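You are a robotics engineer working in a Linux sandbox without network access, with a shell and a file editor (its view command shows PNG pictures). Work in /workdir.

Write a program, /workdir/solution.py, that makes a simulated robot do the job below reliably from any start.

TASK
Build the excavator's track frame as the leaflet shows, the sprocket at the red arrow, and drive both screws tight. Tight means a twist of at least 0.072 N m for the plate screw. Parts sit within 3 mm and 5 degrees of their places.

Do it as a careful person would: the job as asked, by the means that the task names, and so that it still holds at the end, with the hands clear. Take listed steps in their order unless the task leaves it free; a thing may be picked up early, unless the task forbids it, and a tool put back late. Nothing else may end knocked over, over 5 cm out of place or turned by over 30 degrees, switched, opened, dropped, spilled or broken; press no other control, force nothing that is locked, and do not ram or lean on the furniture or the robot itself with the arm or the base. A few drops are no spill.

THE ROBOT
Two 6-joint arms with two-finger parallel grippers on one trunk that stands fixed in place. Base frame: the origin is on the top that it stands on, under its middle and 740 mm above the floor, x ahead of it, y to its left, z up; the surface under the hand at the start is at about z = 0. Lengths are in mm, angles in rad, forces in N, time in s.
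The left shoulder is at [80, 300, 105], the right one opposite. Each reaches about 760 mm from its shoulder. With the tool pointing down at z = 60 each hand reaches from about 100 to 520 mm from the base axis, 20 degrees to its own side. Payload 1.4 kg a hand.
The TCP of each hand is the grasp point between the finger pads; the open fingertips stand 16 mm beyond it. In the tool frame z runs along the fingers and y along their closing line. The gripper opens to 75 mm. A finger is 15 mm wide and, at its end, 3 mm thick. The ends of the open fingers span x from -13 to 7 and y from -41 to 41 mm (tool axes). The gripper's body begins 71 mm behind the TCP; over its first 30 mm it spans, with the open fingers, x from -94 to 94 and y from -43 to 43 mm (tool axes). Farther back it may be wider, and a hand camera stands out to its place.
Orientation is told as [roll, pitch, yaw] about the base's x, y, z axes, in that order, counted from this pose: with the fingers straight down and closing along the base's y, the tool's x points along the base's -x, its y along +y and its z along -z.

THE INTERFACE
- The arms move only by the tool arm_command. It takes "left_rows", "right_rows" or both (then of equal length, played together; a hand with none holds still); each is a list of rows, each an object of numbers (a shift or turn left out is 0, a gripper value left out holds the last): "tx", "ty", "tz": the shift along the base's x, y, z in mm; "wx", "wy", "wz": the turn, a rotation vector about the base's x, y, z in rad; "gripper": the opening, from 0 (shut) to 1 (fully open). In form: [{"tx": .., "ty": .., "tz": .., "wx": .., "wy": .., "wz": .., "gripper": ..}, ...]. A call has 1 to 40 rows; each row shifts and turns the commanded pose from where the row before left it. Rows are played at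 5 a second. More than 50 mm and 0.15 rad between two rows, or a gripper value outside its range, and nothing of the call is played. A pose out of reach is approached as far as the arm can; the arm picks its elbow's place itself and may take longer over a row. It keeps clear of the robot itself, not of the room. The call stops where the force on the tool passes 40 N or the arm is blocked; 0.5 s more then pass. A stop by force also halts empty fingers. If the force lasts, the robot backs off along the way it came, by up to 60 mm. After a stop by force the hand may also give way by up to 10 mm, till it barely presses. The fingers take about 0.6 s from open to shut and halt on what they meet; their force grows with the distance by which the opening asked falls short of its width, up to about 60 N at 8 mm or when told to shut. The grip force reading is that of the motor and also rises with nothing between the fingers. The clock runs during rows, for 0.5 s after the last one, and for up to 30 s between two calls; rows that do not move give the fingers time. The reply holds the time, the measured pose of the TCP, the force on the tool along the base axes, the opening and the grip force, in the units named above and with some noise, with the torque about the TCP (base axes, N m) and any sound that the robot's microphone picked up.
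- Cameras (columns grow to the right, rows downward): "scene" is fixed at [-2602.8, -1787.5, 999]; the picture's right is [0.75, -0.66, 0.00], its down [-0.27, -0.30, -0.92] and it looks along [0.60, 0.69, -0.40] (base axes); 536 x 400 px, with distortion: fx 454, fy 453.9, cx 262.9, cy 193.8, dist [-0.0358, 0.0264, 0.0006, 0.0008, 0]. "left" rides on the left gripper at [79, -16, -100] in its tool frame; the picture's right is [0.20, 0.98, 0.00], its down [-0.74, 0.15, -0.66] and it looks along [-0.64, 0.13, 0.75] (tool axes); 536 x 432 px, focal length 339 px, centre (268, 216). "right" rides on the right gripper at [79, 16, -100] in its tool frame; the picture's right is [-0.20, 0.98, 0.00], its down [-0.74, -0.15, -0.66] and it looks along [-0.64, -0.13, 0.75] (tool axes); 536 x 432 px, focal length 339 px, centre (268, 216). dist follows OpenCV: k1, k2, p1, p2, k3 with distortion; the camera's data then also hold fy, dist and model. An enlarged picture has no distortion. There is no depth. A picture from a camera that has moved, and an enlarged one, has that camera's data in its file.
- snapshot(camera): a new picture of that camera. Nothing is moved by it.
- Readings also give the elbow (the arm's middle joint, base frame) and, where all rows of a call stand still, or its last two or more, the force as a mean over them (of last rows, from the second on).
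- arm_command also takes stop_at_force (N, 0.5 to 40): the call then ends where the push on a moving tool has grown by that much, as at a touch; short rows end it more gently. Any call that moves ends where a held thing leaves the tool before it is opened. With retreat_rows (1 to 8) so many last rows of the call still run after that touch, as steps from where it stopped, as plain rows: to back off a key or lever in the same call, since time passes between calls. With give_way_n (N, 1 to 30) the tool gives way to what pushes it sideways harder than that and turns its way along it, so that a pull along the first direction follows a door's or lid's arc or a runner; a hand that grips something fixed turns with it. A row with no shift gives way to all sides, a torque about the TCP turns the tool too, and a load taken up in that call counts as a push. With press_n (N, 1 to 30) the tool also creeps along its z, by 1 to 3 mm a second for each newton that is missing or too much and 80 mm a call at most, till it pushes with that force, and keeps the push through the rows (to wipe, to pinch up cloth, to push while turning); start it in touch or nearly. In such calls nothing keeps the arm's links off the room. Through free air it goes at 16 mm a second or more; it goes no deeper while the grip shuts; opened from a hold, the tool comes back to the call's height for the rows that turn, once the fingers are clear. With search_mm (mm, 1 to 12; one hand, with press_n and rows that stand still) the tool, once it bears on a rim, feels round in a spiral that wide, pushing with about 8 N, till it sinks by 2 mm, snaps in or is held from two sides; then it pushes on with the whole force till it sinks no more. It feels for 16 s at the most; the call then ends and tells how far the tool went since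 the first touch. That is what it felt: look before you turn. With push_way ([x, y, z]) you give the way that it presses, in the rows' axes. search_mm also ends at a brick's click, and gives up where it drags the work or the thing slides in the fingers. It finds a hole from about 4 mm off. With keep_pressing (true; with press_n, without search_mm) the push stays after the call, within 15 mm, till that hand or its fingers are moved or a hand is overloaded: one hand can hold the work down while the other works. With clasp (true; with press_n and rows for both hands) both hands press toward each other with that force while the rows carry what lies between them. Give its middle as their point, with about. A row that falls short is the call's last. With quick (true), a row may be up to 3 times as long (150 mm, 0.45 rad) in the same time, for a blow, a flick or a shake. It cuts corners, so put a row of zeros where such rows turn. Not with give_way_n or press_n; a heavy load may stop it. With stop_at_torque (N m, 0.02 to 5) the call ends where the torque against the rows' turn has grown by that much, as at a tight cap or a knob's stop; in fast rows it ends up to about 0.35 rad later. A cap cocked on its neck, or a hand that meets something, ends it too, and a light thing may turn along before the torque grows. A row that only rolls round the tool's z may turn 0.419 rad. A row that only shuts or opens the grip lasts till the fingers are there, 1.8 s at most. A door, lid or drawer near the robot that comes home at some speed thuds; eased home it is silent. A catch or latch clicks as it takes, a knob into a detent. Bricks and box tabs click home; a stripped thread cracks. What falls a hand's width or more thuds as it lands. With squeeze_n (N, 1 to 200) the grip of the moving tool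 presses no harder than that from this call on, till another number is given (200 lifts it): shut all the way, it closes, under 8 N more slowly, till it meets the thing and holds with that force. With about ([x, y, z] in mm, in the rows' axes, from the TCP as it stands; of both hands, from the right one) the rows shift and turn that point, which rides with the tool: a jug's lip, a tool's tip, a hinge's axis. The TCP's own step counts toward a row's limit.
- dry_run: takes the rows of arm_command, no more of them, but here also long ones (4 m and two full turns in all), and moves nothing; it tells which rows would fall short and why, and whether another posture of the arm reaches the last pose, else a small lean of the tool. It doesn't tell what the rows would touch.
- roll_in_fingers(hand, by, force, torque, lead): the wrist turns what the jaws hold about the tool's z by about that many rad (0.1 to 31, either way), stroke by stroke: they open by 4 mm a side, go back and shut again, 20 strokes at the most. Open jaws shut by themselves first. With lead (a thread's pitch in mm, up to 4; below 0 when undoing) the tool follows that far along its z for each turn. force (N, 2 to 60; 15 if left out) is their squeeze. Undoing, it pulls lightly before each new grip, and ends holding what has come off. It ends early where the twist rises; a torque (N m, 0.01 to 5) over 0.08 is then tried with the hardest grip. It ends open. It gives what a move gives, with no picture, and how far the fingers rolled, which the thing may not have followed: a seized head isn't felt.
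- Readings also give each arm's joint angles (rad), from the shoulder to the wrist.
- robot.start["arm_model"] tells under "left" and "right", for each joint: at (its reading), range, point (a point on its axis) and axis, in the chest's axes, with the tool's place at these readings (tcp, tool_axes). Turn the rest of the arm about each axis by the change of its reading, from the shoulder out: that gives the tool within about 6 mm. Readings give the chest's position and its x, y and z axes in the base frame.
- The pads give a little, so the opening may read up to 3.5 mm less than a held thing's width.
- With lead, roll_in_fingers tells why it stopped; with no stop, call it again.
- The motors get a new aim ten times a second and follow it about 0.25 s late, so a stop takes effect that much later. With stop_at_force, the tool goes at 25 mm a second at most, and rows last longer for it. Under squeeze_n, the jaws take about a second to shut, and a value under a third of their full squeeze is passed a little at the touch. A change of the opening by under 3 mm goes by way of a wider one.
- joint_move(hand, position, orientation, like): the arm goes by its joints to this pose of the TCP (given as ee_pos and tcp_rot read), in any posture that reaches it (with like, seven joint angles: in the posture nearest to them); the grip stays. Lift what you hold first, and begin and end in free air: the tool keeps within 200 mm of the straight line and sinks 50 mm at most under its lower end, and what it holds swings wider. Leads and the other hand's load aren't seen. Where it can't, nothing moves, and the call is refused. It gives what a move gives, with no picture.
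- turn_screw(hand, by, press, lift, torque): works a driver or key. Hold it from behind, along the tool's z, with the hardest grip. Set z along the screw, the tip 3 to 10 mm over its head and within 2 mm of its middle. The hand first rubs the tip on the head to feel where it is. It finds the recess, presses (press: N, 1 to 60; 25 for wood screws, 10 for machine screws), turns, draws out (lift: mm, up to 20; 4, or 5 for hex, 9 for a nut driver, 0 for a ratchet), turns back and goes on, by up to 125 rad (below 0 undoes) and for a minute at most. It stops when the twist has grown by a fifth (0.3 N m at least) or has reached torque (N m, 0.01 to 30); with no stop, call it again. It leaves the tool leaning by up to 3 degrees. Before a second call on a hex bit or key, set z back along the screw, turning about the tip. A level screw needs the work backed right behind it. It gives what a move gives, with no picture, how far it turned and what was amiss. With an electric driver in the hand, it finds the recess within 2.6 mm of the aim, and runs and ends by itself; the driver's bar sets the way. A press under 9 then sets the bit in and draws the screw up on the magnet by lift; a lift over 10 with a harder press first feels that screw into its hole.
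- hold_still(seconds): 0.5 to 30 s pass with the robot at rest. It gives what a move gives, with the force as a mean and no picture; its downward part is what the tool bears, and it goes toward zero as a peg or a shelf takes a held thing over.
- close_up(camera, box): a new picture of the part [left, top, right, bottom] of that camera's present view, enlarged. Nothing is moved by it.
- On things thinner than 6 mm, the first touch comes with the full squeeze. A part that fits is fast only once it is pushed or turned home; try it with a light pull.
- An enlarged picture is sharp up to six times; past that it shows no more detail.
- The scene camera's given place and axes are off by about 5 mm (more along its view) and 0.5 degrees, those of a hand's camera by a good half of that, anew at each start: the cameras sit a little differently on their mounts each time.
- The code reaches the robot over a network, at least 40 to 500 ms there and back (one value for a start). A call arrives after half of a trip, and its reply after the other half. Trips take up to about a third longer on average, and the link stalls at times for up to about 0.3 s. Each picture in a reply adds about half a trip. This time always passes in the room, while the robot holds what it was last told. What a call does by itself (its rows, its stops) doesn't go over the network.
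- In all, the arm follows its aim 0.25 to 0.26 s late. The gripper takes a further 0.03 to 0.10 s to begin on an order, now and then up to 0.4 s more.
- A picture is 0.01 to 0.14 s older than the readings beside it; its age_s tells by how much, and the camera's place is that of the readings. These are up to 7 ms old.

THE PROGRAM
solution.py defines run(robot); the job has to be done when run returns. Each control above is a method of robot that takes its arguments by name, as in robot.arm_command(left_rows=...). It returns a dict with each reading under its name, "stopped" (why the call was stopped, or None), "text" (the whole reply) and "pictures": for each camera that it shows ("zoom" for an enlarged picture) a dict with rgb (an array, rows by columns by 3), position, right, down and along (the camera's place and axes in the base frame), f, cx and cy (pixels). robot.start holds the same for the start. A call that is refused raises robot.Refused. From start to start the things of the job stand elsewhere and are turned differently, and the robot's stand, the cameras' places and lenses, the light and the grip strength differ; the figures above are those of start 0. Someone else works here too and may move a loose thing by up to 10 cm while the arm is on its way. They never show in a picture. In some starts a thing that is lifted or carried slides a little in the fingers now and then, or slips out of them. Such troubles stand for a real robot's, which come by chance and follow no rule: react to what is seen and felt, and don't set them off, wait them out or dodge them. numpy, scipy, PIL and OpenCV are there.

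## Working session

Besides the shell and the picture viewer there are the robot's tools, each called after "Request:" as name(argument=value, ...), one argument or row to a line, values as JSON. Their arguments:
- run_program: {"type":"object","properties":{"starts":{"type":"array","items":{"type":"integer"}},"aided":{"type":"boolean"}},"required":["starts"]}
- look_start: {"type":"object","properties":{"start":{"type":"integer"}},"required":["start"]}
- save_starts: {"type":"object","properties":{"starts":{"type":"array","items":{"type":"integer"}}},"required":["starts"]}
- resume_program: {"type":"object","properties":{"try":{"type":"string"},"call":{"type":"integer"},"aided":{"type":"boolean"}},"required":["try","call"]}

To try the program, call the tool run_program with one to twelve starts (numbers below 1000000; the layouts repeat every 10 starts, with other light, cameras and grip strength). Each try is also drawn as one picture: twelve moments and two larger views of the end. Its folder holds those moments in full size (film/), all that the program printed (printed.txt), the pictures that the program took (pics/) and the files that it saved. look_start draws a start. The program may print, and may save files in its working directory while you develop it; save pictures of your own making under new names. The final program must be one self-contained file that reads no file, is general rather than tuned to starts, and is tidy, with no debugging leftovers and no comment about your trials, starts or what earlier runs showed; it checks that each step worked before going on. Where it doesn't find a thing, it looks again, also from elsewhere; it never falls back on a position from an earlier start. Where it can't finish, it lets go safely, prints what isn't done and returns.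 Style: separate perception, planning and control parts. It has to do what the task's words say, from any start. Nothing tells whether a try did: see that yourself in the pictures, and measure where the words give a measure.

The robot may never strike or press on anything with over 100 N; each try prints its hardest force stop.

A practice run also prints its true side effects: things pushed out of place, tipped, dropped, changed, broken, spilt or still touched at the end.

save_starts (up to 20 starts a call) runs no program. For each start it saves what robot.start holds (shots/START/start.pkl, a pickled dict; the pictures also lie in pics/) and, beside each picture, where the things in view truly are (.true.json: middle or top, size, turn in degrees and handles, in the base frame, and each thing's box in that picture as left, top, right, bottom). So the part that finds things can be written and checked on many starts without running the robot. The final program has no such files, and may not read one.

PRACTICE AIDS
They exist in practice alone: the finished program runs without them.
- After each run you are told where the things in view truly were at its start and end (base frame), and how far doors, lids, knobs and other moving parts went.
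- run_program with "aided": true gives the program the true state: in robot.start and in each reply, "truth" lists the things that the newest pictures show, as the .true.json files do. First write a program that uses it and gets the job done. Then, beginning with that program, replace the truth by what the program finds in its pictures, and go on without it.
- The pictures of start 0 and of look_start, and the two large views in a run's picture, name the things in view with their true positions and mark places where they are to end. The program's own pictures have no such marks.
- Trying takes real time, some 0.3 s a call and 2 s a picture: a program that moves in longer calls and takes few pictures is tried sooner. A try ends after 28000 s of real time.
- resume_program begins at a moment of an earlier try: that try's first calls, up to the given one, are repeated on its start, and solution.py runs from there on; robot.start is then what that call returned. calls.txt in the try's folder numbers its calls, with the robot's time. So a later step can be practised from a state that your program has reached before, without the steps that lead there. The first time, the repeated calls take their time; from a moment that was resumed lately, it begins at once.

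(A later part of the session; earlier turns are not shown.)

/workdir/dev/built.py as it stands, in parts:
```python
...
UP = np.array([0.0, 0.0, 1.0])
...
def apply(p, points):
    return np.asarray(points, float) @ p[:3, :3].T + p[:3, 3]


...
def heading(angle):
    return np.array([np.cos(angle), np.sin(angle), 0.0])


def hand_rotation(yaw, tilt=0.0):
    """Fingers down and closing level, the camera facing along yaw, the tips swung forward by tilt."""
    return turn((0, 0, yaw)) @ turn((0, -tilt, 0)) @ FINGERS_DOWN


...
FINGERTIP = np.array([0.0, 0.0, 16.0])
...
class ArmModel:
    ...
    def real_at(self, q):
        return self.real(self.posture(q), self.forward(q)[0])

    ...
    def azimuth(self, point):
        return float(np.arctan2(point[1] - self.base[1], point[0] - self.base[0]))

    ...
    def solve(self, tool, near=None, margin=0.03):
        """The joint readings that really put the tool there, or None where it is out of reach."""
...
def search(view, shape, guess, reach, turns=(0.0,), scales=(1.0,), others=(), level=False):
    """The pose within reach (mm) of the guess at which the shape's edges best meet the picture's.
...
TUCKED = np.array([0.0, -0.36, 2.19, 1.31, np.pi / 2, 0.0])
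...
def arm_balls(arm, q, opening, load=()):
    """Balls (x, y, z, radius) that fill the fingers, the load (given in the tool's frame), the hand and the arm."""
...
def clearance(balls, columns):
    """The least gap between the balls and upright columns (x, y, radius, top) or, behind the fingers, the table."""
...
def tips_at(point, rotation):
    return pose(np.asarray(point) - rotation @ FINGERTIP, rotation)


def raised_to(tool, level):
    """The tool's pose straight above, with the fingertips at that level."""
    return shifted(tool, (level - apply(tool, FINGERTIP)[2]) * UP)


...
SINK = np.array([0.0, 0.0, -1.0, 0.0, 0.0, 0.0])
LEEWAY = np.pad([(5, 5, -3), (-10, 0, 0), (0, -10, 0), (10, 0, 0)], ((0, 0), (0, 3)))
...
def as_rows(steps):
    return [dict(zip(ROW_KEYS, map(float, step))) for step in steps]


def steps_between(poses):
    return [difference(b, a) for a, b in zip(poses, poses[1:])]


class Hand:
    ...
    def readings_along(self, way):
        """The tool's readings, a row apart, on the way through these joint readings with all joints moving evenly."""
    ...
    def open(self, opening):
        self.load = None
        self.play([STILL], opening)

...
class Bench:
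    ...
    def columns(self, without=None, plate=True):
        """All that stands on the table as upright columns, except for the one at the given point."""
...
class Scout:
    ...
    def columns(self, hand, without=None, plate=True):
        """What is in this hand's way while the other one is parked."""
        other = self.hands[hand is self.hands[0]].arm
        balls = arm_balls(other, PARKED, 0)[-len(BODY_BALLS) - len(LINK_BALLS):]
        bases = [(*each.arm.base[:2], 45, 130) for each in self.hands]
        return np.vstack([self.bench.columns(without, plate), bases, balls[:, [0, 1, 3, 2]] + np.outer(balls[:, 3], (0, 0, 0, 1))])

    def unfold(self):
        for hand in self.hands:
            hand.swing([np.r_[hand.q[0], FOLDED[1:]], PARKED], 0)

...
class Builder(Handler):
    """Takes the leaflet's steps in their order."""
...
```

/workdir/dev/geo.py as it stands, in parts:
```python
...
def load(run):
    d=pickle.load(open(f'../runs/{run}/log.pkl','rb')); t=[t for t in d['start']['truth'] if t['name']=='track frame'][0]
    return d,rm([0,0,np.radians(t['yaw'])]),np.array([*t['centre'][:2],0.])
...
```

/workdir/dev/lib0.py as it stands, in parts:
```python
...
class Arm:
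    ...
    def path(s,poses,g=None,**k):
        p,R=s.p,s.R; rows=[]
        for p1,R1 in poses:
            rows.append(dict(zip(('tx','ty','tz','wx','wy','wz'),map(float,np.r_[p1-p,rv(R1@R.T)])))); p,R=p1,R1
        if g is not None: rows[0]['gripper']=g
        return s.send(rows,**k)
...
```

```bash
cd /workdir; sed -n 40,145p runs/032_start15/printed.txt | cut -c1-250; python - <<'E'
import pickle
L=pickle.load(open('/workdir/dev/layouts.pkl','rb'))
for k in (5,9):
    print(k,[(t['name'],[round(c) for c in t['centre'][:2]]) for t in L[k] if 'size' in t])
E
```

```text
[60]    identify none at [ 277. -261.   10.]
[61]    identify none at [ 389. -281.   10.]
[62]    identify none at [ 303. -268.   10.]
[63][64]    identify track roller [  98.4 -453.4   -0.6] lean 0.3 yaw -0.0
[65]    identify none at [ 140. -720.   10.]
[66][67][68]    identify none at [ 247. -467.   10.]
[69]    identify none at [ 227. -412.   10.]
[70]    identify none at [ 276. -502.   10.]
[71]    identify none at [ 211. -383.   10.]
[72]    identify none at [ 224. -444.   10.]
[73]    identify none at [ 249. -433.   10.]
[74][75]    identify none at [ 282. -280.   10.]
[76]    identify none at [ 299. -319.   10.]
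[77]    identify none at [ 259. -258.   10.]
[78][79]    identify none at [425. -46.  10.]
[80]    identify none at [534. 352.  10.]
[81]    identify none at [530.  92.  10.]
  prepare left
[82][83][84][85][86][87]    learn [0.4 0.3 0.8 0.3 0.2 0.5 0.7 1. ] [] base [-4.4  0.4  0. ]
[88][89][90][91][92]    learn [0.5 0.2 0.9 0.2 0.3 0.6 0.7 1.  0.3 0.4 0.5 0.5 0.8] [] base [-3.7  0.9  0. ]
[93][94][95][96][97]    learn [0.6 0.3 0.9 0.1 0.3 0.6 0.7 1.  0.2 0.4 0.4 0.6 0.8 0.8 0.6 0.7 0.4 0.7] [] base [-3.9  1.2 -0. ]
[98][99]    identify none at [-218.   57.   10.]
[100]    identify none at [ 278. -304.   10.]
[101]    identify none at [ 215. -389.   10.]
[102]    identify none at [ 279. -257.   10.]
[103]    identify none at [ 381. -325.   10.]
[104]    identify axle bush [-64.3  57.   -0.2] lean 0.1 yaw -0.0
[105]    identify none at [-205.   99.   10.]
[106]    identify none at [412. -26.  10.]
[107]    identify none at [44. 42. 10.]
== 1 fitting part 1 (axle bush) call 309 sim 307.6 real 410
    direct_route right [ 68. 131.  11.] lies False pick q [1.41 0.58 1.48 1.14 1.54 1.99] gap 11 tilt 0.00 put q [ 0.99 -0.02  2.24  0.98  1.55 -0.03] gap 10 at [ 156. -132.   30.]
[108]    fit_lying axle bush [ 69.4 132.1  -0.7] lean 0.2 yaw -0.1 share 0.90 n 137
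[109]    fit_lying axle bush [ 67.4 132.   -0.2] lean 0.3 yaw -0.1 share 0.90 n 137
    lower left -0.6 miss [1.1 0.4 0.6] F 1.0
    grip opening 10.9
    lower left -0.2 miss [-0.4  0.5  0.2] F 2.9
[110][111]    identify none at [645. 122.  10.]
[112]    identify axle bush [204.8  36.6  -0.3] lean 0.0 yaw -0.0
    direct_route right [205.  37.  11.] lies False pick q [ 1.12  0.6   1.44  1.15  1.55 -0.01] gap 20 tilt 0.00 put q [ 0.99 -0.02  2.25  0.98  1.55 -0.03] gap 10 at [ 156. -132.   30.]
[113]    fit_lying axle bush [204.5  37.   -0.7] lean 0.2 yaw 0.0 share 0.84 n 129
[114]    fit_lying axle bush [203.5  37.2  -0.4] lean 0.2 yaw 0.0 share 0.91 n 139
    lower left -1.3 miss [ 0.4 -0.3  1.3] F 0.2
    grip opening 10.9
[115]    fit_held axle bush moved [ 0.8 -0.1 -1.4] lean 0.4 share 0.89 n 82
[116]    fit_lying track frame [  33.9 -122.7    0.3] lean 0.3 yaw 174.8 share 0.89 n 143
[117]    fit_held axle bush moved [ 0.1  0.  -0.3] lean 0.5 share 0.91 n 85
[118]    fit_lying track frame [  33.6 -122.6    0.4] lean 0.3 yaw 174.9 share 0.90 n 129
    lower left -0.5 miss [0.2 0.5 0.5] F 1.2
    lower left 0.2 miss [ 0.2  0.3 -0.2] F 2.0
[119]    fit_on_pin axle bush off [ 0.1 -0.1  0.7] lean 0.3 share 0.80 n 122
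== 2 fitting part 2 (axle bush) call 443 sim 432.4 real 552
    direct_route none
    relay_route left [-64.  57.  11.] lies False pick q [ 2.17 -0.27  2.52  0.39  1.9   0.53] gap 1 tilt 0.60 put q [ 1.05 -0.18  2.48  0.24  1.53 -0.05] gap 25 at [200.  44.  22.]
    would_pass no [[-0.79, -0.3, 1.5, 1.48, 1.57, 0.01], [2.16, -0.3, 1.5, 1.48, 1.57, 0.53], [2.16, -0.36, 2.3, 0.69, 1.9, 0.53]]
  ! left 458.1 None ["left hand out of reach, approached as far as the arm can: row 1 (row 1: the arm would meet the robot's body; short by 5.0 mm and 0.0 rad)"]
  ! left 458.9 None ["left hand out of reach, approached as far as the arm can: row 1 (row 1: the arm would meet the robot's body; short by 5.0 mm and 0.0 rad)"]
  ! left 459.7 None ["left hand out of reach, approached as far as the arm can: row 1 (row 1: the arm would meet the robot's body; short by 4.0 mm and 0.0 rad)"]
  ! left 460.5 None ["left hand out of reach, approached as far as the arm can: row 1 (row 1: the arm would meet the robot's body; short by 4.0 mm and 0.0 rad)"]
  ! left 461.3 None ["left hand out of reach, approached as far as the arm can: row 1 (row 1: the arm would meet the robot's body; short by 4.0 mm and 0.0 rad)"]
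  ! left 462.1 None ["left hand out of reach, approached as far as the arm can: row 1 (row 1: the arm would meet the robot's body; short by 3.0 mm and 0.0 rad)"]
  ! left 462.9 None ["left hand out of reach, approached as far as the arm can: row 1 (row 1: the arm would meet the robot's body; short by 4.0 mm and 0.0 rad)"]
  ! left 463.7 None ["left hand out of reach, approached as far as the arm can: row 1 (row 1: the arm would meet the robot's body; short by 4.0 mm and 0.0 rad)"]
  ! left 464.5 None ["left hand out of reach, approached as far as the arm can: row 1 (row 1: the arm would meet the robot's body; short by 3.0 mm and 0.0 rad)"]
[120]    fit_lying axle bush [-64.1  55.9   0.2] lean 0.2 yaw -0.1 share 0.89 n 137
  ! left 465.5 None ["left hand out of reach, approached as far as the arm can: row 1 (row 1: the arm would meet the robot's body; short by 11.0 mm and 0.0 rad)"]
  ! left 466.3 None ["left hand out of reach, approached as far as the arm can: row 1 (row 1: the arm would meet the robot's body; short by 35.0 mm and 0.0 rad)"]
  ! left 467.1 None ["left hand out of reach, approached as far as the arm can: row 1 (row 1: the arm would meet the robot's body; short by 35.0 mm and 0.0 rad)"]
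  ! left 467.9 None ["left hand out of reach, approached as far as the arm can: row 1 (row 1: the arm would meet the robot's body; short by 34.0 mm and 0.0 rad)"]
  ! left 468.7 None ["left hand out of reach, approached as far as the arm can: row 1 (row 1: the arm would meet the robot's body; short by 32.0 mm and 0.0 rad)"]
  ! left 469.6 None ["left hand out of reach, approached as far as the arm can: row 1 (row 1: the arm would meet the robot's body; short by 33.0 mm and 0.0 rad)"]
  ! left 470.4 None ["left hand out of reach, approached as far as the arm can: row 1 (row 1: the arm would meet the robot's body; short by 33.0 mm and 0.0 rad)"]
  ! left 471.2 None ["left hand out of reach, approached as far as the arm can: row 1 (row 1: the arm would meet the robot's body; short by 34.0 mm and 0.0 rad)"]
  ! left 472.0 None ["left hand out of reach, approached as far as the arm can: row 1 (row 1: the arm would meet the robot's body; short by 34.0 mm and 0.0 rad)"]
[121]    fit_lying axle bush [-63.8  55.6   0.5] lean 0.3 yaw -0.1 share 0.79 n 122
  ! left 473.1 None ["left hand out of reach, approached as far as the arm can: row 1 (row 1: the arm would meet the robot's body; short by 3.0 mm and 0.0 rad)"]
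  ! left 473.9 None ["left hand out of reach, approached as far as the arm can: row 1 (row 1: the arm would meet the robot's body; short by 3.0 mm and 0.0 rad)"]
    lower left 60.9 miss [  1.6  -2.  -64.1] F -3.3
Setback in fitting part 2 (axle bush): something is in the way at the axle bush
    would_pass no [[2.17, -0.3, 1.5, 1.48, 1.57, 0.53], [1.2, -0.3, 1.5, 1.48, 1.57, -0.52], [1.2, 0.38, 1.27, 1.47, 1.02, -0.52]]
[122]    find_again [  34.6 -122.5    0. ] lean 0.0 yaw 174.9
[123]    find_again [265.4 -61.6  13.9] lean 0.7 yaw -93.4
[124][125]    identify none at [-219.   61.   10.]
[126]    identify none at [ 222. -400.   10.]
[127]    identify none at [ 281. -302.   10.]
[128]    identify none at [ 384. -321.   10.]
[129]    identify none at [ 282. -255.   10.]
[130]    identify none at [-205.  104.   10.]
[131]    identify axle bush [-63.2  56.3  -0.1] lean 0.1 yaw -0.0
[132]    identify none at [413. -37.  10.]
[133]    identify none at [ 113. -278.   10.]
[134]    identify none at [ 258. -441.   10.]
[135]    identify none at [-204.   39.   10.]
[136]    identify none at [46. 39. 10.]
    direct_route none
    relay_route left [-63.  56.  11.] lies False pick q [ 2.16 -0.27  2.52  0.39  1.9   0.53] gap 1 tilt 0.60 put q [ 1.05 -0.18  2.48  0.24  1.53 -0.05] gap 26 at [200.  44.  22.]
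    would_pass no [[-0.81, -0.3, 1.5, 1.48, 1.57, 0.01], [2.16, -0.3, 1.5, 1.48, 1.57, 0.53], [2.16, -0.36, 2.3, 0.69, 1.9, 0.53]]
  ! left 531.4 None ["left hand out of reach, approached as far as the arm can: row 35 (row 35: the arm would meet the robot's body; short by 24.0 mm and 0.035 rad)"]
Setback in fitting part 2 (axle bush): the left arm fell short of its goal
[137]    find_again [  34.7 -123.2    0. ] lean 0.0 yaw 174.9
[138]    find_again [265.1 -61.8  14. ] lean 0.8 yaw -93.4
    direct_route none
    relay_route none
[139][140]    identify none at [-219.   60.   10.]
[141]    identify none at [ 217. -398.   10.]
[142]    identify none at [ 279. -303.   10.]
5 [('track frame', [35, -124]), ('side plate', [265, -63]), ('plate screw', [348, -279]), ('plate screw', [355, -380]), ('track frame leaflet', [499, -153]), ('screw block', [280, -295]), ('box of shims', [558, 247]), ('box of track bolts', [550, 383]), ('electric cross screwdriver', [207, -445]), ('tool block', [225, -482]), ('cross screwdriver', [243, -520]), ('axle bush', [-64, 56]), ('axle bush', [69, 132]), ('idler wheel', [158, -281]), ('carrier roller', [179, -49]), ('carrier roller', [197, -101]), ('plate rest', [265, -63]), ('drive sprocket', [132, 27]), ('track roller', [316, 129]), ('track roller', [189, 206]), ('track roller', [100, -455]), ('track roller', [111, -393])]
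9 [('track frame', [272, -118]), ('idler wheel', [240, -368]), ('track roller', [381, -311]), ('carrier roller', [526, -351]), ('side plate', [371, 8]), ('plate screw', [539, -103]), ('box of shims', [326, 393]), ('screw block', [513, -187]), ('electric cross screwdriver', [646, -293]), ('box of track bolts', [225, 483]), ('tool block', [687, -303]), ('track frame leaflet', [524, 92]), ('cross screwdriver', [727, -314]), ('axle bush', [275, 9]), ('axle bush', [140, -159]), ('track roller', [59, 174]), ('track roller', [313, -408]), ('carrier roller', [34, -121]), ('drive sprocket', [117, 23]), ('plate screw', [617, -168]), ('plate rest', [371, 8]), ('track roller', [221, 159])]
```

```bash
cd /workdir; sed -n 132,172p runs/032_start19/printed.txt | cut -c1-230; sed -n 60,110p runs/032_start17/printed.txt | cut -c1-200
```

```text
[107]    fit_on_pin track roller off [-0.3  0.8  0.1] lean 0.0 share 0.89 n 108
== 8 fitting part 8 (track roller) call 601 sim 522.4 real 744
    direct_route right [ 58. 175.  11.] lies False pick q [ 1.52  0.65  1.34  0.84  1.26 -0.8 ] gap 7 tilt 0.45 put q [1.05 0.19 1.99 0.9  2.04 1.4 ] gap 16 at [242. -47.  29.]
  ! right 527.2 None ['right hand out of reach, approached as far as the arm can: row 15 (row 15: the arm would meet the other arm; short by 4.0 mm and 0.017 rad)']
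[108]    fit_lying track roller [ 57.6 174.4  -0. ] lean 0.0 yaw -0.0 share 0.92 n 129
  ! right 529.1 None ["right hand out of reach, approached as far as the arm can: row 2 (row 2: the arm would meet the robot's body; short by 8.0 mm and 0.0 rad)"]
  ! right 529.9 None ["right hand out of reach, approached as far as the arm can: row 1 (row 1: the arm would meet the robot's body; short by 21.0 mm and 0.0 rad)"]
  ! right 530.6 None ["right hand out of reach, approached as far as the arm can: row 1 (row 1: the arm would meet the robot's body; short by 22.0 mm and 0.0 rad)"]
  ! right 531.4 None ["right hand out of reach, approached as far as the arm can: row 1 (row 1: the arm would meet the robot's body; short by 21.0 mm and 0.0 rad)"]
  ! right 532.2 None ["right hand out of reach, approached as far as the arm can: row 1 (row 1: the arm would meet the robot's body; short by 22.0 mm and 0.0 rad)"]
  ! right 532.9 None ["right hand out of reach, approached as far as the arm can: row 1 (row 1: the arm would meet the robot's body; short by 21.0 mm and 0.0 rad)"]
  ! right 533.7 None ["right hand out of reach, approached as far as the arm can: row 1 (row 1: the arm would meet the robot's body; short by 20.0 mm and 0.0 rad)"]
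  ! right 534.5 None ["right hand out of reach, approached as far as the arm can: row 1 (row 1: the arm would meet the robot's body; short by 22.0 mm and 0.0 rad)"]
  ! right 535.2 None ["right hand out of reach, approached as far as the arm can: row 1 (row 1: the arm would meet the robot's body; short by 20.0 mm and 0.0 rad)"]
[109]    fit_lying track roller [ 57.7 174.4   0.3] lean 0.1 yaw -0.0 share 0.89 n 124
  ! right 536.9 None ["right hand out of reach, approached as far as the arm can: row 1 (row 1: the arm would meet the robot's body; short by 3.0 mm and 0.0 rad)"]
  ! right 537.7 None ["right hand out of reach, approached as far as the arm can: row 1 (row 1: the arm would meet the robot's body; short by 3.0 mm and 0.0 rad)"]
    lower left 44.8 miss [ -0.6  -0.9 -50.2] F 1.7
Setback in fitting part 8 (track roller): something is in the way at the track roller
[110]    find_again [ 271.2 -118.3    0. ] lean 0.0 yaw 125.0
[111]    find_again [369.4   8.9  13.8] lean 0.0 yaw -47.1
[112][113]    identify none at [ -94. -279.   10.]
[114]    identify none at [-128. -237.   10.]
[115]    identify track roller [ 57.1 174.8  -0.3] lean 0.0 yaw -0.0
[116]    identify none at [-152. -208.   10.]
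[117]    identify none at [285.  60.  10.]
    direct_route right [ 57. 175.  11.] lies False pick q [ 1.52  0.65  1.34  0.84  1.26 -0.8 ] gap 7 tilt 0.45 put q [1.05 0.19 1.99 0.9  2.04 1.4 ] gap 16 at [242. -47.  29.]
    would_pass no [[1.52, 0.63, 1.12, 1.08, 1.26, -0.81]]
    would_pass no [[1.25, -0.02, 1.39, 1.36, 1.29, 0.54], [1.52, 0.63, 1.12, 1.08, 1.26, -0.81]]
    would_pass no [[0.99, -0.3, 1.5, 1.49, 1.11, 1.89], [1.52, 0.4, 1.21, 1.18, 1.34, -0.81], [1.52, 0.63, 1.12, 1.08, 1.26, -0.81]]
    would_pass no [[0.99, -0.3, 1.5, 1.48, 1.27, 1.89], [1.52, 0.17, 1.31, 1.28, 1.41, -0.81], [1.52, 0.63, 1.12, 1.08, 1.26, -0.81]]
    would_pass no [[0.99, -0.3, 1.5, 1.48, 1.57, 1.89], [1.52, -0.3, 1.5, 1.48, 1.57, -0.81], [1.52, 0.63, 1.12, 1.08, 1.26, -0.81]]
    would_pass no [[0.99, -0.3, 1.5, 1.48, 1.2, 1.89], [0.99, 0.26, 1.27, 1.24, 1.38, -0.81], [1.52, 0.26, 1.27, 1.24, 1.38, -0.81], [1.52, 0.63, 1.12, 1.08, 1.26, -0.81]]
    would_pass no [[0.99, -0.3, 1.5, 1.48, 1.2, 1.89], [0.99, 0.26, 1.27, 1.24, 1.38, 0.0], [1.52, 0.26, 1.27, 1.24, 1.38, -0.81], [1.52, 0.63, 1.12, 1.08, 1.26, -0.81]]
    would_pass no [[0.99, -0.3, 1.5, 1.48, 1.2, 1.89], [1.52, 0.26, 1.27, 1.24, 1.38, 0.0], [1.52, 0.26, 1.27, 1.24, 1.38, -0.81], [1.52, 0.63, 1.12, 1.08, 1.26, -0.81]]
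    would_pass no [[0.99, -0.3, 1.5, 1.48, 1.57, 1.89], [0.99, -0.3, 1.5, 1.48, 1.57, -0.81], [1.52, -0.3, 1.5, 1.48, 1.57, -0.81], [1.52, 0.63, 1.12, 1.08, 1.26, -0.81]]
    would_pass no [[0.99, -0.3, 1.5, 1.48, 1.57, 1.89], [1.52, -0.3, 1.5, 1.48, 1.57, 1.89], [1.52, -0.3, 1.5, 1.48, 1.57, -0.81], [1.52, 0.63, 1.12, 1.08, 1.26, -0.81]]
    would_pass no [[0.99, -0.3, 1.5, 1.48, 1.57, 1.89], [0.99, -0.3, 1.5, 1.48, 1.57, 0.0], [1.52, -0.3, 1.5, 1.48, 1.57, -0.81], [1.52, 0.63, 1.12, 1.08, 1.26, -0.81]]
    would_pass no [[0.99, -0.3, 1.5, 1.48, 1.57, 1.89], [1.52, -0.3, 1.5, 1.48, 1.57, 0.0], [1.52, -0.3, 1.5, 1.48, 1.57, -0.81], [1.52, 0.63, 1.12, 1.08, 1.26, -0.81]]
    would_pass no [[0.99, -0.36, 2.19, 1.31, 1.57, 1.89], [1.0, -0.36, 2.19, 1.31, 1.57, 1.89], [1.0, -0.3, 1.5, 1.48, 1.57, 1.89], [1.52, -0.3, 1.5, 1.48, 1.57, -0.81], [1.52, 0.63, 1.12, 1.08, 1.26, -0.81]]
Setback in fitting part 8 (track roller): the right arm has no free way
    grip opening 11.0
[72]    fit_held axle bush moved [ 0.6 -0.1 -1.2] lean 0.2 share 0.89 n 84
[73]    fit_lying track frame [ 287.1 -233.9    0.1] lean 0.0 yaw -104.4 share 0.94 n 157
[74]    fit_held axle bush moved [-0.  0.  0.] lean 0.2 share 0.85 n 82
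[75]    fit_lying track frame [ 287.7 -234.1    0. ] lean 0.0 yaw -104.6 share 0.95 n 152
    lower left -1.5 miss [ 0.  -0.1  1.5] F 1.0
    lower left 0.3 miss [ 0.1 -0.3 -0.3] F -0.6
[76]    fit_on_pin axle bush off [-0.4  0.   0.6] lean 0.2 share 0.76 n 115
== 3 fitting part 3 (drive sprocket) call 306 sim 386.9 real 439
    direct_route right [345. 143.   9.] lies False pick q [0.81 0.87 1.04 1.11 1.21 1.93] gap 73 tilt 0.30 put q [ 0.83  0.5   1.64  1.21  1.72 -0.82] gap 20 at [ 316. -111.   37.]
[77]    fit_lying drive sprocket [347.1 141.   -0.7] lean 0.2 yaw 4.2 share 0.88 n 159
[78]    fit_lying drive sprocket [346.6 140.8  -0.6] lean 0.2 yaw 4.2 share 0.94 n 158
    lower left 0.3 miss [ 0.9 -0.5 -0.3] F 3.2
    grip opening 23.4
[79]    fit_held drive sprocket moved [0.9 0.  0.3] lean 0.5 share 0.93 n 135
[80]    fit_lying track frame [ 288.1 -234.3    0.4] lean 0.1 yaw -103.9 share 0.83 n 102
[81]    fit_held drive sprocket moved [-0.  -0.   0.1] lean 0.1 share 0.92 n 134
[82]    fit_lying track frame [ 287.6 -234.6    0.7] lean 0.2 yaw -104.2 share 0.82 n 96
    lower left 3.9 miss [-0.2  1.4 -4.6] F 0.8
[83]    fit_held drive sprocket moved [-0.2  0.  -0.1] lean 0.6 share 0.94 n 137
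[84]    fit_lying track frame [ 288.  -234.5    1.3] lean 0.5 yaw -104.0 share 0.89 n 103
    lower left 3.5 miss [-0.2  2.2 -4.4] F 1.7
[85]    fit_held drive sprocket moved [-0.  0. -0.] lean 0.4 share 0.94 n 136
[86]    fit_lying track frame [ 287.7 -234.4    1.7] lean 0.9 yaw -104.1 share 0.90 n 104
    lower left 4.0 miss [-0.3  1.2 -5.1] F -0.3
[87]    fit_held drive sprocket moved [ 0.1 -0.   0. ] lean 1.2 share 0.92 n 134
[88]    fit_lying track frame [ 287.9 -234.5    2.1] lean 1.1 yaw -104.2 share 0.90 n 104
    lower left 4.0 miss [-0.6 -0.2 -4.3] F -1.3
[89]    fit_held drive sprocket moved [ 0.  0. -0.] lean 0.7 share 0.94 n 137
[90]    fit_lying track frame [ 287.9 -235.1    2.6] lean 1.2 yaw -104.4 share 0.94 n 108
    lower left 4.4 miss [-0.6 -0.4 -5.3] F -1.5
Setback in fitting part 3 (drive sprocket): the drive sprocket doesn't go over its pin
[91]    find_again [ 287.3 -234.1    0. ] lean 0.0 yaw -104.6
[92]    find_again [ 426.8 -183.6   14.2] lean 0.5 yaw -90.3
[93]    fit_held drive sprocket moved [0.1 0.  0. ] lean 0.5 share 0.95 n 138
[94]    fit_lying track frame [ 288.2 -235.1    0.4] lean 0.0 yaw -104.2 share 0.78 n 95
[95]    fit_held drive sprocket moved [0. 0. 0.] lean 0.2 share 0.95 n 138
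[96]    fit_lying track frame [ 288.  -234.4    0.9] lean 0.1 yaw -103.9 share 0.82 n 91
    lower left 3.1 miss [ 0.2  1.4 -4. ] F 2.7
[97]    fit_held drive sprocket moved [-0.1 -0.   0. ] lean 0.3 share 0.92 n 133
[98]    fit_lying track frame [ 288.1 -235.2    1.1] lean 0.2 yaw -104.3 share 0.82 n 95
    lower left 3.6 miss [-0.7  1.1 -4.5] F 2.5
[99]    fit_held drive sprocket moved [0.1 0.  0. ] lean 0.4 share 0.93 n 135
[100]    fit_lying track frame [ 287.8 -234.5    1.2] lean 0.6 yaw -104.1 share 0.85 n 101
    lower left -0.1 miss [ 0.5 -0.7  0.1] F 0.2
    lower left -0.4 miss [0.5 0.3 0.4] F 2.0
[101]    fit_on_pin drive sprocket off [ 1.  -0.5  0.8] lean 0.2 share 0.90 n 157
== 4 fitting part 4 (idler wheel) call 524 sim 636.8 real 818
    direct_route right [ 140. -490.   10.] lies False pick q [-1.2   0.01  2.23  0.88  1.53 -0.02] gap 61 tilt 0.00 put q [-0.49 -0.12  2.33  0.92  1.52  1.09] gap 15 at [ 256. -352.   28.]
[102]    fit_lying idler wheel [ 139.4 -490.8   -0.4] lean 0.0 yaw 0.0 share 0.84 n 133
[103]    fit_lying idler wheel [ 140.1 -490.3    0.2] lean 0.1 yaw -0.0 share 0.88 n 136
```

```bash
cd /workdir; cat > solution.py <<'E'
import sys; sys.path.insert(0,'/workdir/dev')
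from dv import *
def ask(h,way,then=(),opening=None,sub=True):
    r=h.readings_along(way); r=r[:-1:len(r)//(36-len(then))+1]+r[-1:]
    rows=as_rows(steps_between(r)+list(then))
    if opening is not None: rows[0]['gripper']=opening/75
    try: t=h.robot.dry_run(**{h.side+'_rows':rows})['text']
    except h.robot.Refused as e: t='REFUSED '+str(e)
    return len(rows),t.replace('\n',' | ')[:420]
def run(robot):
    J=Builder(robot); J.unfold()
    R,L=J.hands
    for h,pt,q in ((L,(-64,56,9),[2.17,-0.27,2.52,0.39,1.9,0.53]),(R,(57,175,10),[1.52,0.65,1.34,0.84,1.26,-0.8])):
        q=np.array(q); tool=h.arm.real_at(q); print(h.side,apply(tool,FINGERTIP))
        high=h.arm.solve(raised_to(tool,75),q)
        lead=[np.r_[x[0],TUCKED[1:5],x[5]] for x in (h.q,high)]
        for op in (None,26,75):
            print(' as before',op,ask(h,lead+[high,q],LEEWAY,op))
        print(' fine',ask(h,lead+[high],[SINK*8]*8))
        for z in (75,60,45,30,20,9):
            qq=h.arm.solve(raised_to(tool,z),q)
            print(' z',z,qq.round(2),ask(h,lead+[qq]))
E
```

```text
(no output)
```

Request:
run_program(
  starts=[15],
  aided=true,
)

```text
start 15: the program ran to its end; ended at 10 s after 22 calls; force stops 0; side effects: none; picture: runs/033_start15/film.png
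truly, at the start (base frame, mm): track frame middle [35.0, -124.0, 18.0], turned 175.0 degrees; side plate middle [265.0, -63.0, 16.0], turned -93.0 degrees; plate screw middle [348.0, -279.0, 8.0], turned 124.0 degrees; plate screw middle [355.0, -380.0, 8.0], turned 179.0 degrees; track frame leaflet middle [499.0, -153.0, 133.0], turned -96.0 degrees; screw block middle [280.0, -295.0, 10.0], turned -90.0 degrees; box of shims middle [558.0, 247.0, 25.0], turned -88.0 degrees; box of track bolts middle [550.0, 383.0, 29.0], turned -89.0 degrees; electric cross screwdriver middle [207.0, -445.0, 159.0], turned -65.0 degrees; tool block middle [225.0, -482.0, 35.0], turned -65.0 degrees; cross screwdriver middle [243.0, -520.0, 101.0], turned -65.0 degrees
truly, at the end (base frame, mm): track frame middle [35.0, -124.0, 18.0], turned 175.0 degrees; side plate middle [265.0, -63.0, 16.0], turned -93.0 degrees; electric cross screwdriver middle [207.0, -445.0, 159.0], turned -65.0 degrees; cross screwdriver middle [243.0, -520.0, 101.0], turned -65.0 degrees; tool block middle [225.0, -482.0, 35.0], turned -65.0 degrees; screw block middle [280.0, -295.0, 10.0], turned -90.0 degrees; box of track bolts middle [550.0, 383.0, 29.0], turned -89.0 degrees
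left [-56.7   62.16   7.8 ]
 as before None (21, 'every row is in reach')
 as before 26 (21, 'every row is in reach')
 as before 75 (21, 'every row is in reach')
 fine (24, 'every row is in reach')
 z 75 [ 2.17 -0.36  2.3   0.7   1.9   0.53] (31, 'every row is in reach')
 z 60 [ 2.17 -0.35  2.35  0.64  1.9   0.53] (31, 'every row is in reach')
 z 45 [ 2.17 -0.33  2.4   0.57  1.9   0.53] (31, 'every row is in reach')
 z 30 [ 2.17 -0.31  2.45  0.5   1.9   0.53] (31, 'every row is in reach')
 z 20 [ 2.17 -0.29  2.48  0.45  1.9   0.53] (31, 'every row is in reach')
 z 9 [ 2.17 -0.27  2.52  0.4   1.9   0.53] (31, 'every row is in reach')
right [ 58.65 173.74   8.31]
 as before None (26, "right hand would fall short: row 22, 23, 24, 25, 26 (row 22: the arm would meet the robot's body; short by 23.0 mm and 0.0 rad; no clear posture reaches the last pose from here; it does with the tool turned by [0.175, -0.157, -0.105] rad about the base axes)")
 as before 26 (26, "right hand would fall short: row 22, 23, 24, 25, 26 (row 22: the arm would meet the robot's body; short by 23.0 mm and 0.0 rad; no clear posture reaches the last pose from here; it does with the tool turned by [0.175, -0.157, -0.105] rad about the base axes)")
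 as before 75 (26, "right hand would fall short: row 22, 23, 24, 25, 26 (row 22: the arm would meet the robot's body; short by 23.0 mm and 0.0 rad; no clear posture reaches the last pose from here; it does with the tool turned by [0.175, -0.157, -0.105] rad about the base axes)")
 fine (29, "right hand would fall short: row 28, 29 (row 28: the arm would meet the robot's body; short by 6.0 mm and 0.0 rad; no clear posture reaches the last pose from here; it does with the tool turned by [0.175, 0.192, 0.0] rad about the base axes)")
 z 75 [ 1.52  0.63  1.11  1.09  1.26 -0.8 ] (21, 'every row is in reach')
 z 60 [ 1.52  0.63  1.17  1.03  1.26 -0.8 ] (21, 'every row is in reach')
 z 45 [ 1.52  0.63  1.23  0.97  1.26 -0.8 ] (21, 'every row is in reach')
 z 30 [ 1.52  0.64  1.28  0.92  1.26 -0.8 ] (21, 'every row is in reach')
 z 20 [ 1.52  0.64  1.31  0.88  1.26 -0.8 ] (21, 'every row is in reach')
 z 9 [ 1.52  0.65  1.34  0.84  1.26 -0.8 ] (21, "right hand would fall short: row 21 (row 21: the arm would meet the robot's body; short by 6.0 mm and 0.0 rad; no clear posture reaches the last pose from here; it does with the tool turned by [0.244, 0.017, -0.07] rad about the base axes)")
```

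```bash
cd /workdir; cat runs/033_start15/printed.txt
```

```text
left [-56.7   62.16   7.8 ]
 as before None (21, 'every row is in reach')
 as before 26 (21, 'every row is in reach')
 as before 75 (21, 'every row is in reach')
 fine (24, 'every row is in reach')
 z 75 [ 2.17 -0.36  2.3   0.7   1.9   0.53] (31, 'every row is in reach')
 z 60 [ 2.17 -0.35  2.35  0.64  1.9   0.53] (31, 'every row is in reach')
 z 45 [ 2.17 -0.33  2.4   0.57  1.9   0.53] (31, 'every row is in reach')
 z 30 [ 2.17 -0.31  2.45  0.5   1.9   0.53] (31, 'every row is in reach')
 z 20 [ 2.17 -0.29  2.48  0.45  1.9   0.53] (31, 'every row is in reach')
 z 9 [ 2.17 -0.27  2.52  0.4   1.9   0.53] (31, 'every row is in reach')
right [ 58.65 173.74   8.31]
 as before None (26, "right hand would fall short: row 22, 23, 24, 25, 26 (row 22: the arm would meet the robot's body; short by 23.0 mm and 0.0 rad; no clear posture reaches the last pose from here; it does with the tool turned by [0.175, -0.157, -0.105] rad about the base axes)")
 as before 26 (26, "right hand would fall short: row 22, 23, 24, 25, 26 (row 22: the arm would meet the robot's body; short by 23.0 mm and 0.0 rad; no clear posture reaches the last pose from here; it does with the tool turned by [0.175, -0.157, -0.105] rad about the base axes)")
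 as before 75 (26, "right hand would fall short: row 22, 23, 24, 25, 26 (row 22: the arm would meet the robot's body; short by 23.0 mm and 0.0 rad; no clear posture reaches the last pose from here; it does with the tool turned by [0.175, -0.157, -0.105] rad about the base axes)")
 fine (29, "right hand would fall short: row 28, 29 (row 28: the arm would meet the robot's body; short by 6.0 mm and 0.0 rad; no clear posture reaches the last pose from here; it does with the tool turned by [0.175, 0.192, 0.0] rad about the base axes)")
 z 75 [ 1.52  0.63  1.11  1.09  1.26 -0.8 ] (21, 'every row is in reach')
 z 60 [ 1.52  0.63  1.17  1.03  1.26 -0.8 ] (21, 'every row is in reach')
 z 45 [ 1.52  0.63  1.23  0.97  1.26 -0.8 ] (21, 'every row is in reach')
 z 30 [ 1.52  0.64  1.28  0.92  1.26 -0.8 ] (21, 'every row is in reach')
 z 20 [ 1.52  0.64  1.31  0.88  1.26 -0.8 ] (21, 'every row is in reach')
 z 9 [ 1.52  0.65  1.34  0.84  1.26 -0.8 ] (21, "right hand would fall short: row 21 (row 21: the arm would meet the robot's body; short by 6.0 mm and 0.0 rad; no clear posture reaches the last pose from here; it does with the tool turned by [0.244, 0.017, -0.07] rad about the base axes)")
```

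```bash
cd /workdir; cat > solution.py <<'E'
import sys,re; sys.path.insert(0,'/workdir/dev')
from dv import *
def ask(h,way,then=()):
    r=h.readings_along(way); r=r[:-1:len(r)//(37-len(then))+1]+r[-1:]
    rows=as_rows(steps_between(r)+list(then))
    try: t=h.robot.dry_run(**{h.side+'_rows':rows})['text']
    except h.robot.Refused as e: return 'REFUSED '+str(e)
    m=re.search(r'fall short: row ([\d, ]+)(.{0,60})',t)
    return [] if not m else [[int(x)-(len(rows)-len(then)) for x in re.findall(r'\d+',m.group(1))],m.group(2)[8:50]]
def run(robot):
    J=Builder(robot); J.unfold()
    R,L=J.hands
    for h,pt in ((L,(-60,60,9)),(L,(57,175,10))):
        cols=J.columns(h); pt=np.array(pt,float)
        for tilt in (-0.6,-0.3,0,0.3,0.45,0.6,0.75,0.9):
            for side in range(-120,121,20):
                tool=tips_at(pt,hand_rotation(h.arm.azimuth(pt)+np.radians(side),tilt))
                lo=h.arm.solve(tool); hi=None if lo is None else h.arm.solve(raised_to(tool,75),lo)
                if hi is None: continue
                gap=[clearance(arm_balls(h.arm,q,26),cols) for q in (hi,lo)]
                if min(gap)<-25: continue
                lead=[np.r_[x[0],TUCKED[1:5],x[5]] for x in (h.q,hi)]
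                res=[]
                for r in (12,24):
                    ring=[heading(a)*r for a in np.radians([0,90,180,270])]
                    pts=[np.zeros(3)]+ring+[p-33*UP for p in ring]+[p-66*UP for p in ring]+[-66*UP]
                    res.append(ask(h,lead+[hi],np.pad(np.diff(pts,axis=0),((0,0),(0,3)))))
                    if res[-1]: break
                print(pt[:2],'tilt',tilt,'side',side,lo.round(2),np.round(gap),res)
E
```

```text
(no output)
```

Request:
run_program(
  starts=[15],
  aided=true,
)

```text
start 15: the program ran to its end; ended at 19 s after 96 calls; force stops 0; side effects: none; picture: runs/034_start15/film.png
truly, at the start (base frame, mm): track frame middle [35.0, -124.0, 18.0], turned 175.0 degrees; side plate middle [265.0, -63.0, 16.0], turned -93.0 degrees; plate screw middle [348.0, -279.0, 8.0], turned 124.0 degrees; plate screw middle [355.0, -380.0, 8.0], turned 179.0 degrees; track frame leaflet middle [499.0, -153.0, 133.0], turned -96.0 degrees; screw block middle [280.0, -295.0, 10.0], turned -90.0 degrees; box of shims middle [558.0, 247.0, 25.0], turned -88.0 degrees; box of track bolts middle [550.0, 383.0, 29.0], turned -89.0 degrees; electric cross screwdriver middle [207.0, -445.0, 159.0], turned -65.0 degrees; tool block middle [225.0, -482.0, 35.0], turned -65.0 degrees; cross screwdriver middle [243.0, -520.0, 101.0], turned -65.0 degrees
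truly, at the end (base frame, mm): track frame middle [35.0, -124.0, 18.0], turned 175.0 degrees; side plate middle [265.0, -63.0, 16.0], turned -93.0 degrees; electric cross screwdriver middle [207.0, -445.0, 159.0], turned -65.0 degrees; cross screwdriver middle [243.0, -520.0, 101.0], turned -65.0 degrees; tool block middle [225.0, -482.0, 35.0], turned -65.0 degrees; screw block middle [280.0, -295.0, 10.0], turned -90.0 degrees; box of track bolts middle [550.0, 383.0, 29.0], turned -89.0 degrees
uld meet the robot's body; shor"]]
[ 57. 175.] tilt 0.45 side -80 [ 1.28 -0.53  2.6   1.14  1.12 -1.73] [19. -5.] [[[6, 9, 10, 11, 13], " the arm would meet the robot's body; shor"]]
[ 57. 175.] tilt 0.45 side -60 [ 1.28 -0.68  2.66  1.05  1.13 -1.34] [18. -8.] [[[6, 7, 9, 10, 11, 12, 13], " the arm would meet the robot's body; shor"]]
[ 57. 175.] tilt 0.45 side -40 [ 1.33 -0.82  2.71  0.98  1.21 -0.91] [11.  2.] [[[6, 7, 9, 10, 11, 12, 13], " the arm would meet the robot's body; shor"]]
[ 57. 175.] tilt 0.45 side 40 [ 1.86 -0.82  2.71  0.98  1.94  0.91] [11.  2.] [[[5, 6, 9, 10, 11, 12, 13], " the arm would meet the robot's body; shor"]]
[ 57. 175.] tilt 0.45 side 60 [ 1.91 -0.68  2.66  1.05  2.01  1.34] [18. -8.] [[[6, 9, 10], " the arm would meet the robot's body; shor"]]
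[ 57. 175.] tilt 0.45 side 80 [ 1.91 -0.53  2.6   1.14  2.02  1.73] [19. -5.] [[[6, 9, 10], " the arm would meet the robot's body; shor"]]
[ 57. 175.] tilt 0.6 side -80 [ 1.07 -0.43  2.59  1.2   1.01 -1.99] [16. -5.] [[[2, 6, 9, 10, 11, 13], ' joint 4, 6 at its end (1 is at the should']]
[ 57. 175.] tilt 0.6 side -60 [ 1.03 -0.63  2.67  1.12  0.97 -1.62] [ 11. -15.] [[[6, 7, 9, 10, 11, 12, 13], " the arm would meet the robot's body; shor"]]
[ 57. 175.] tilt 0.6 side -40 [ 1.07 -0.88  2.75  1.03  1.01 -1.16] [ 7. -8.] [[[3, 5, 6, 7, 9, 10, 11, 12, 13], " the arm would meet the robot's body; shor"]]
[ 57. 175.] tilt 0.6 side 40 [ 2.12 -0.88  2.75  1.03  2.13  1.16] [ 7. -8.] [[[5, 6, 7, 9, 10, 11, 12, 13], " the arm would meet the robot's body; shor"]]
[ 57. 175.] tilt 0.6 side 60 [ 2.16 -0.63  2.67  1.12  2.17  1.62] [ 11. -15.] [[[5, 6, 9, 10, 11, 12, 13], " the arm would meet the robot's body; shor"]]
[ 57. 175.] tilt 0.6 side 80 [ 2.12 -0.42  2.59  1.2   2.13  1.99] [16. -5.] [[[2, 6, 9, 10, 13], ' joint 4 at its end (1 is at the shoulder)']]
[ 57. 175.] tilt 0.75 side -60 [ 0.81 -0.49  2.67  1.2   0.85 -1.93] [  4. -20.] [[[2, 6, 7, 9, 10, 11, 12, 13], ' joint 4, 6 at its end (1 is at the should']]
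[ 57. 175.] tilt 0.75 side -40 [ 0.77 -0.81  2.77  1.13  0.82 -1.51] [  4. -21.] [[[2, 3, 5, 6, 7, 8, 9, 10, 11, 12, 13], " the arm would meet the robot's body; shor"]]
[ 57. 175.] tilt 0.75 side 40 [ 2.42 -0.81  2.77  1.13  2.32  1.51] [  4. -21.] [[[2, 5, 6, 7, 8, 9, 10, 11, 12, 13], " the arm would meet the robot's body; shor"]]
[ 57. 175.] tilt 0.75 side 60 [ 2.39 -0.49  2.67  1.2   2.29  1.93] [  4. -20.] [[[2, 5, 6, 9, 10, 11, 12, 13], ' joint 4 at its end (1 is at the shoulder)']]
```

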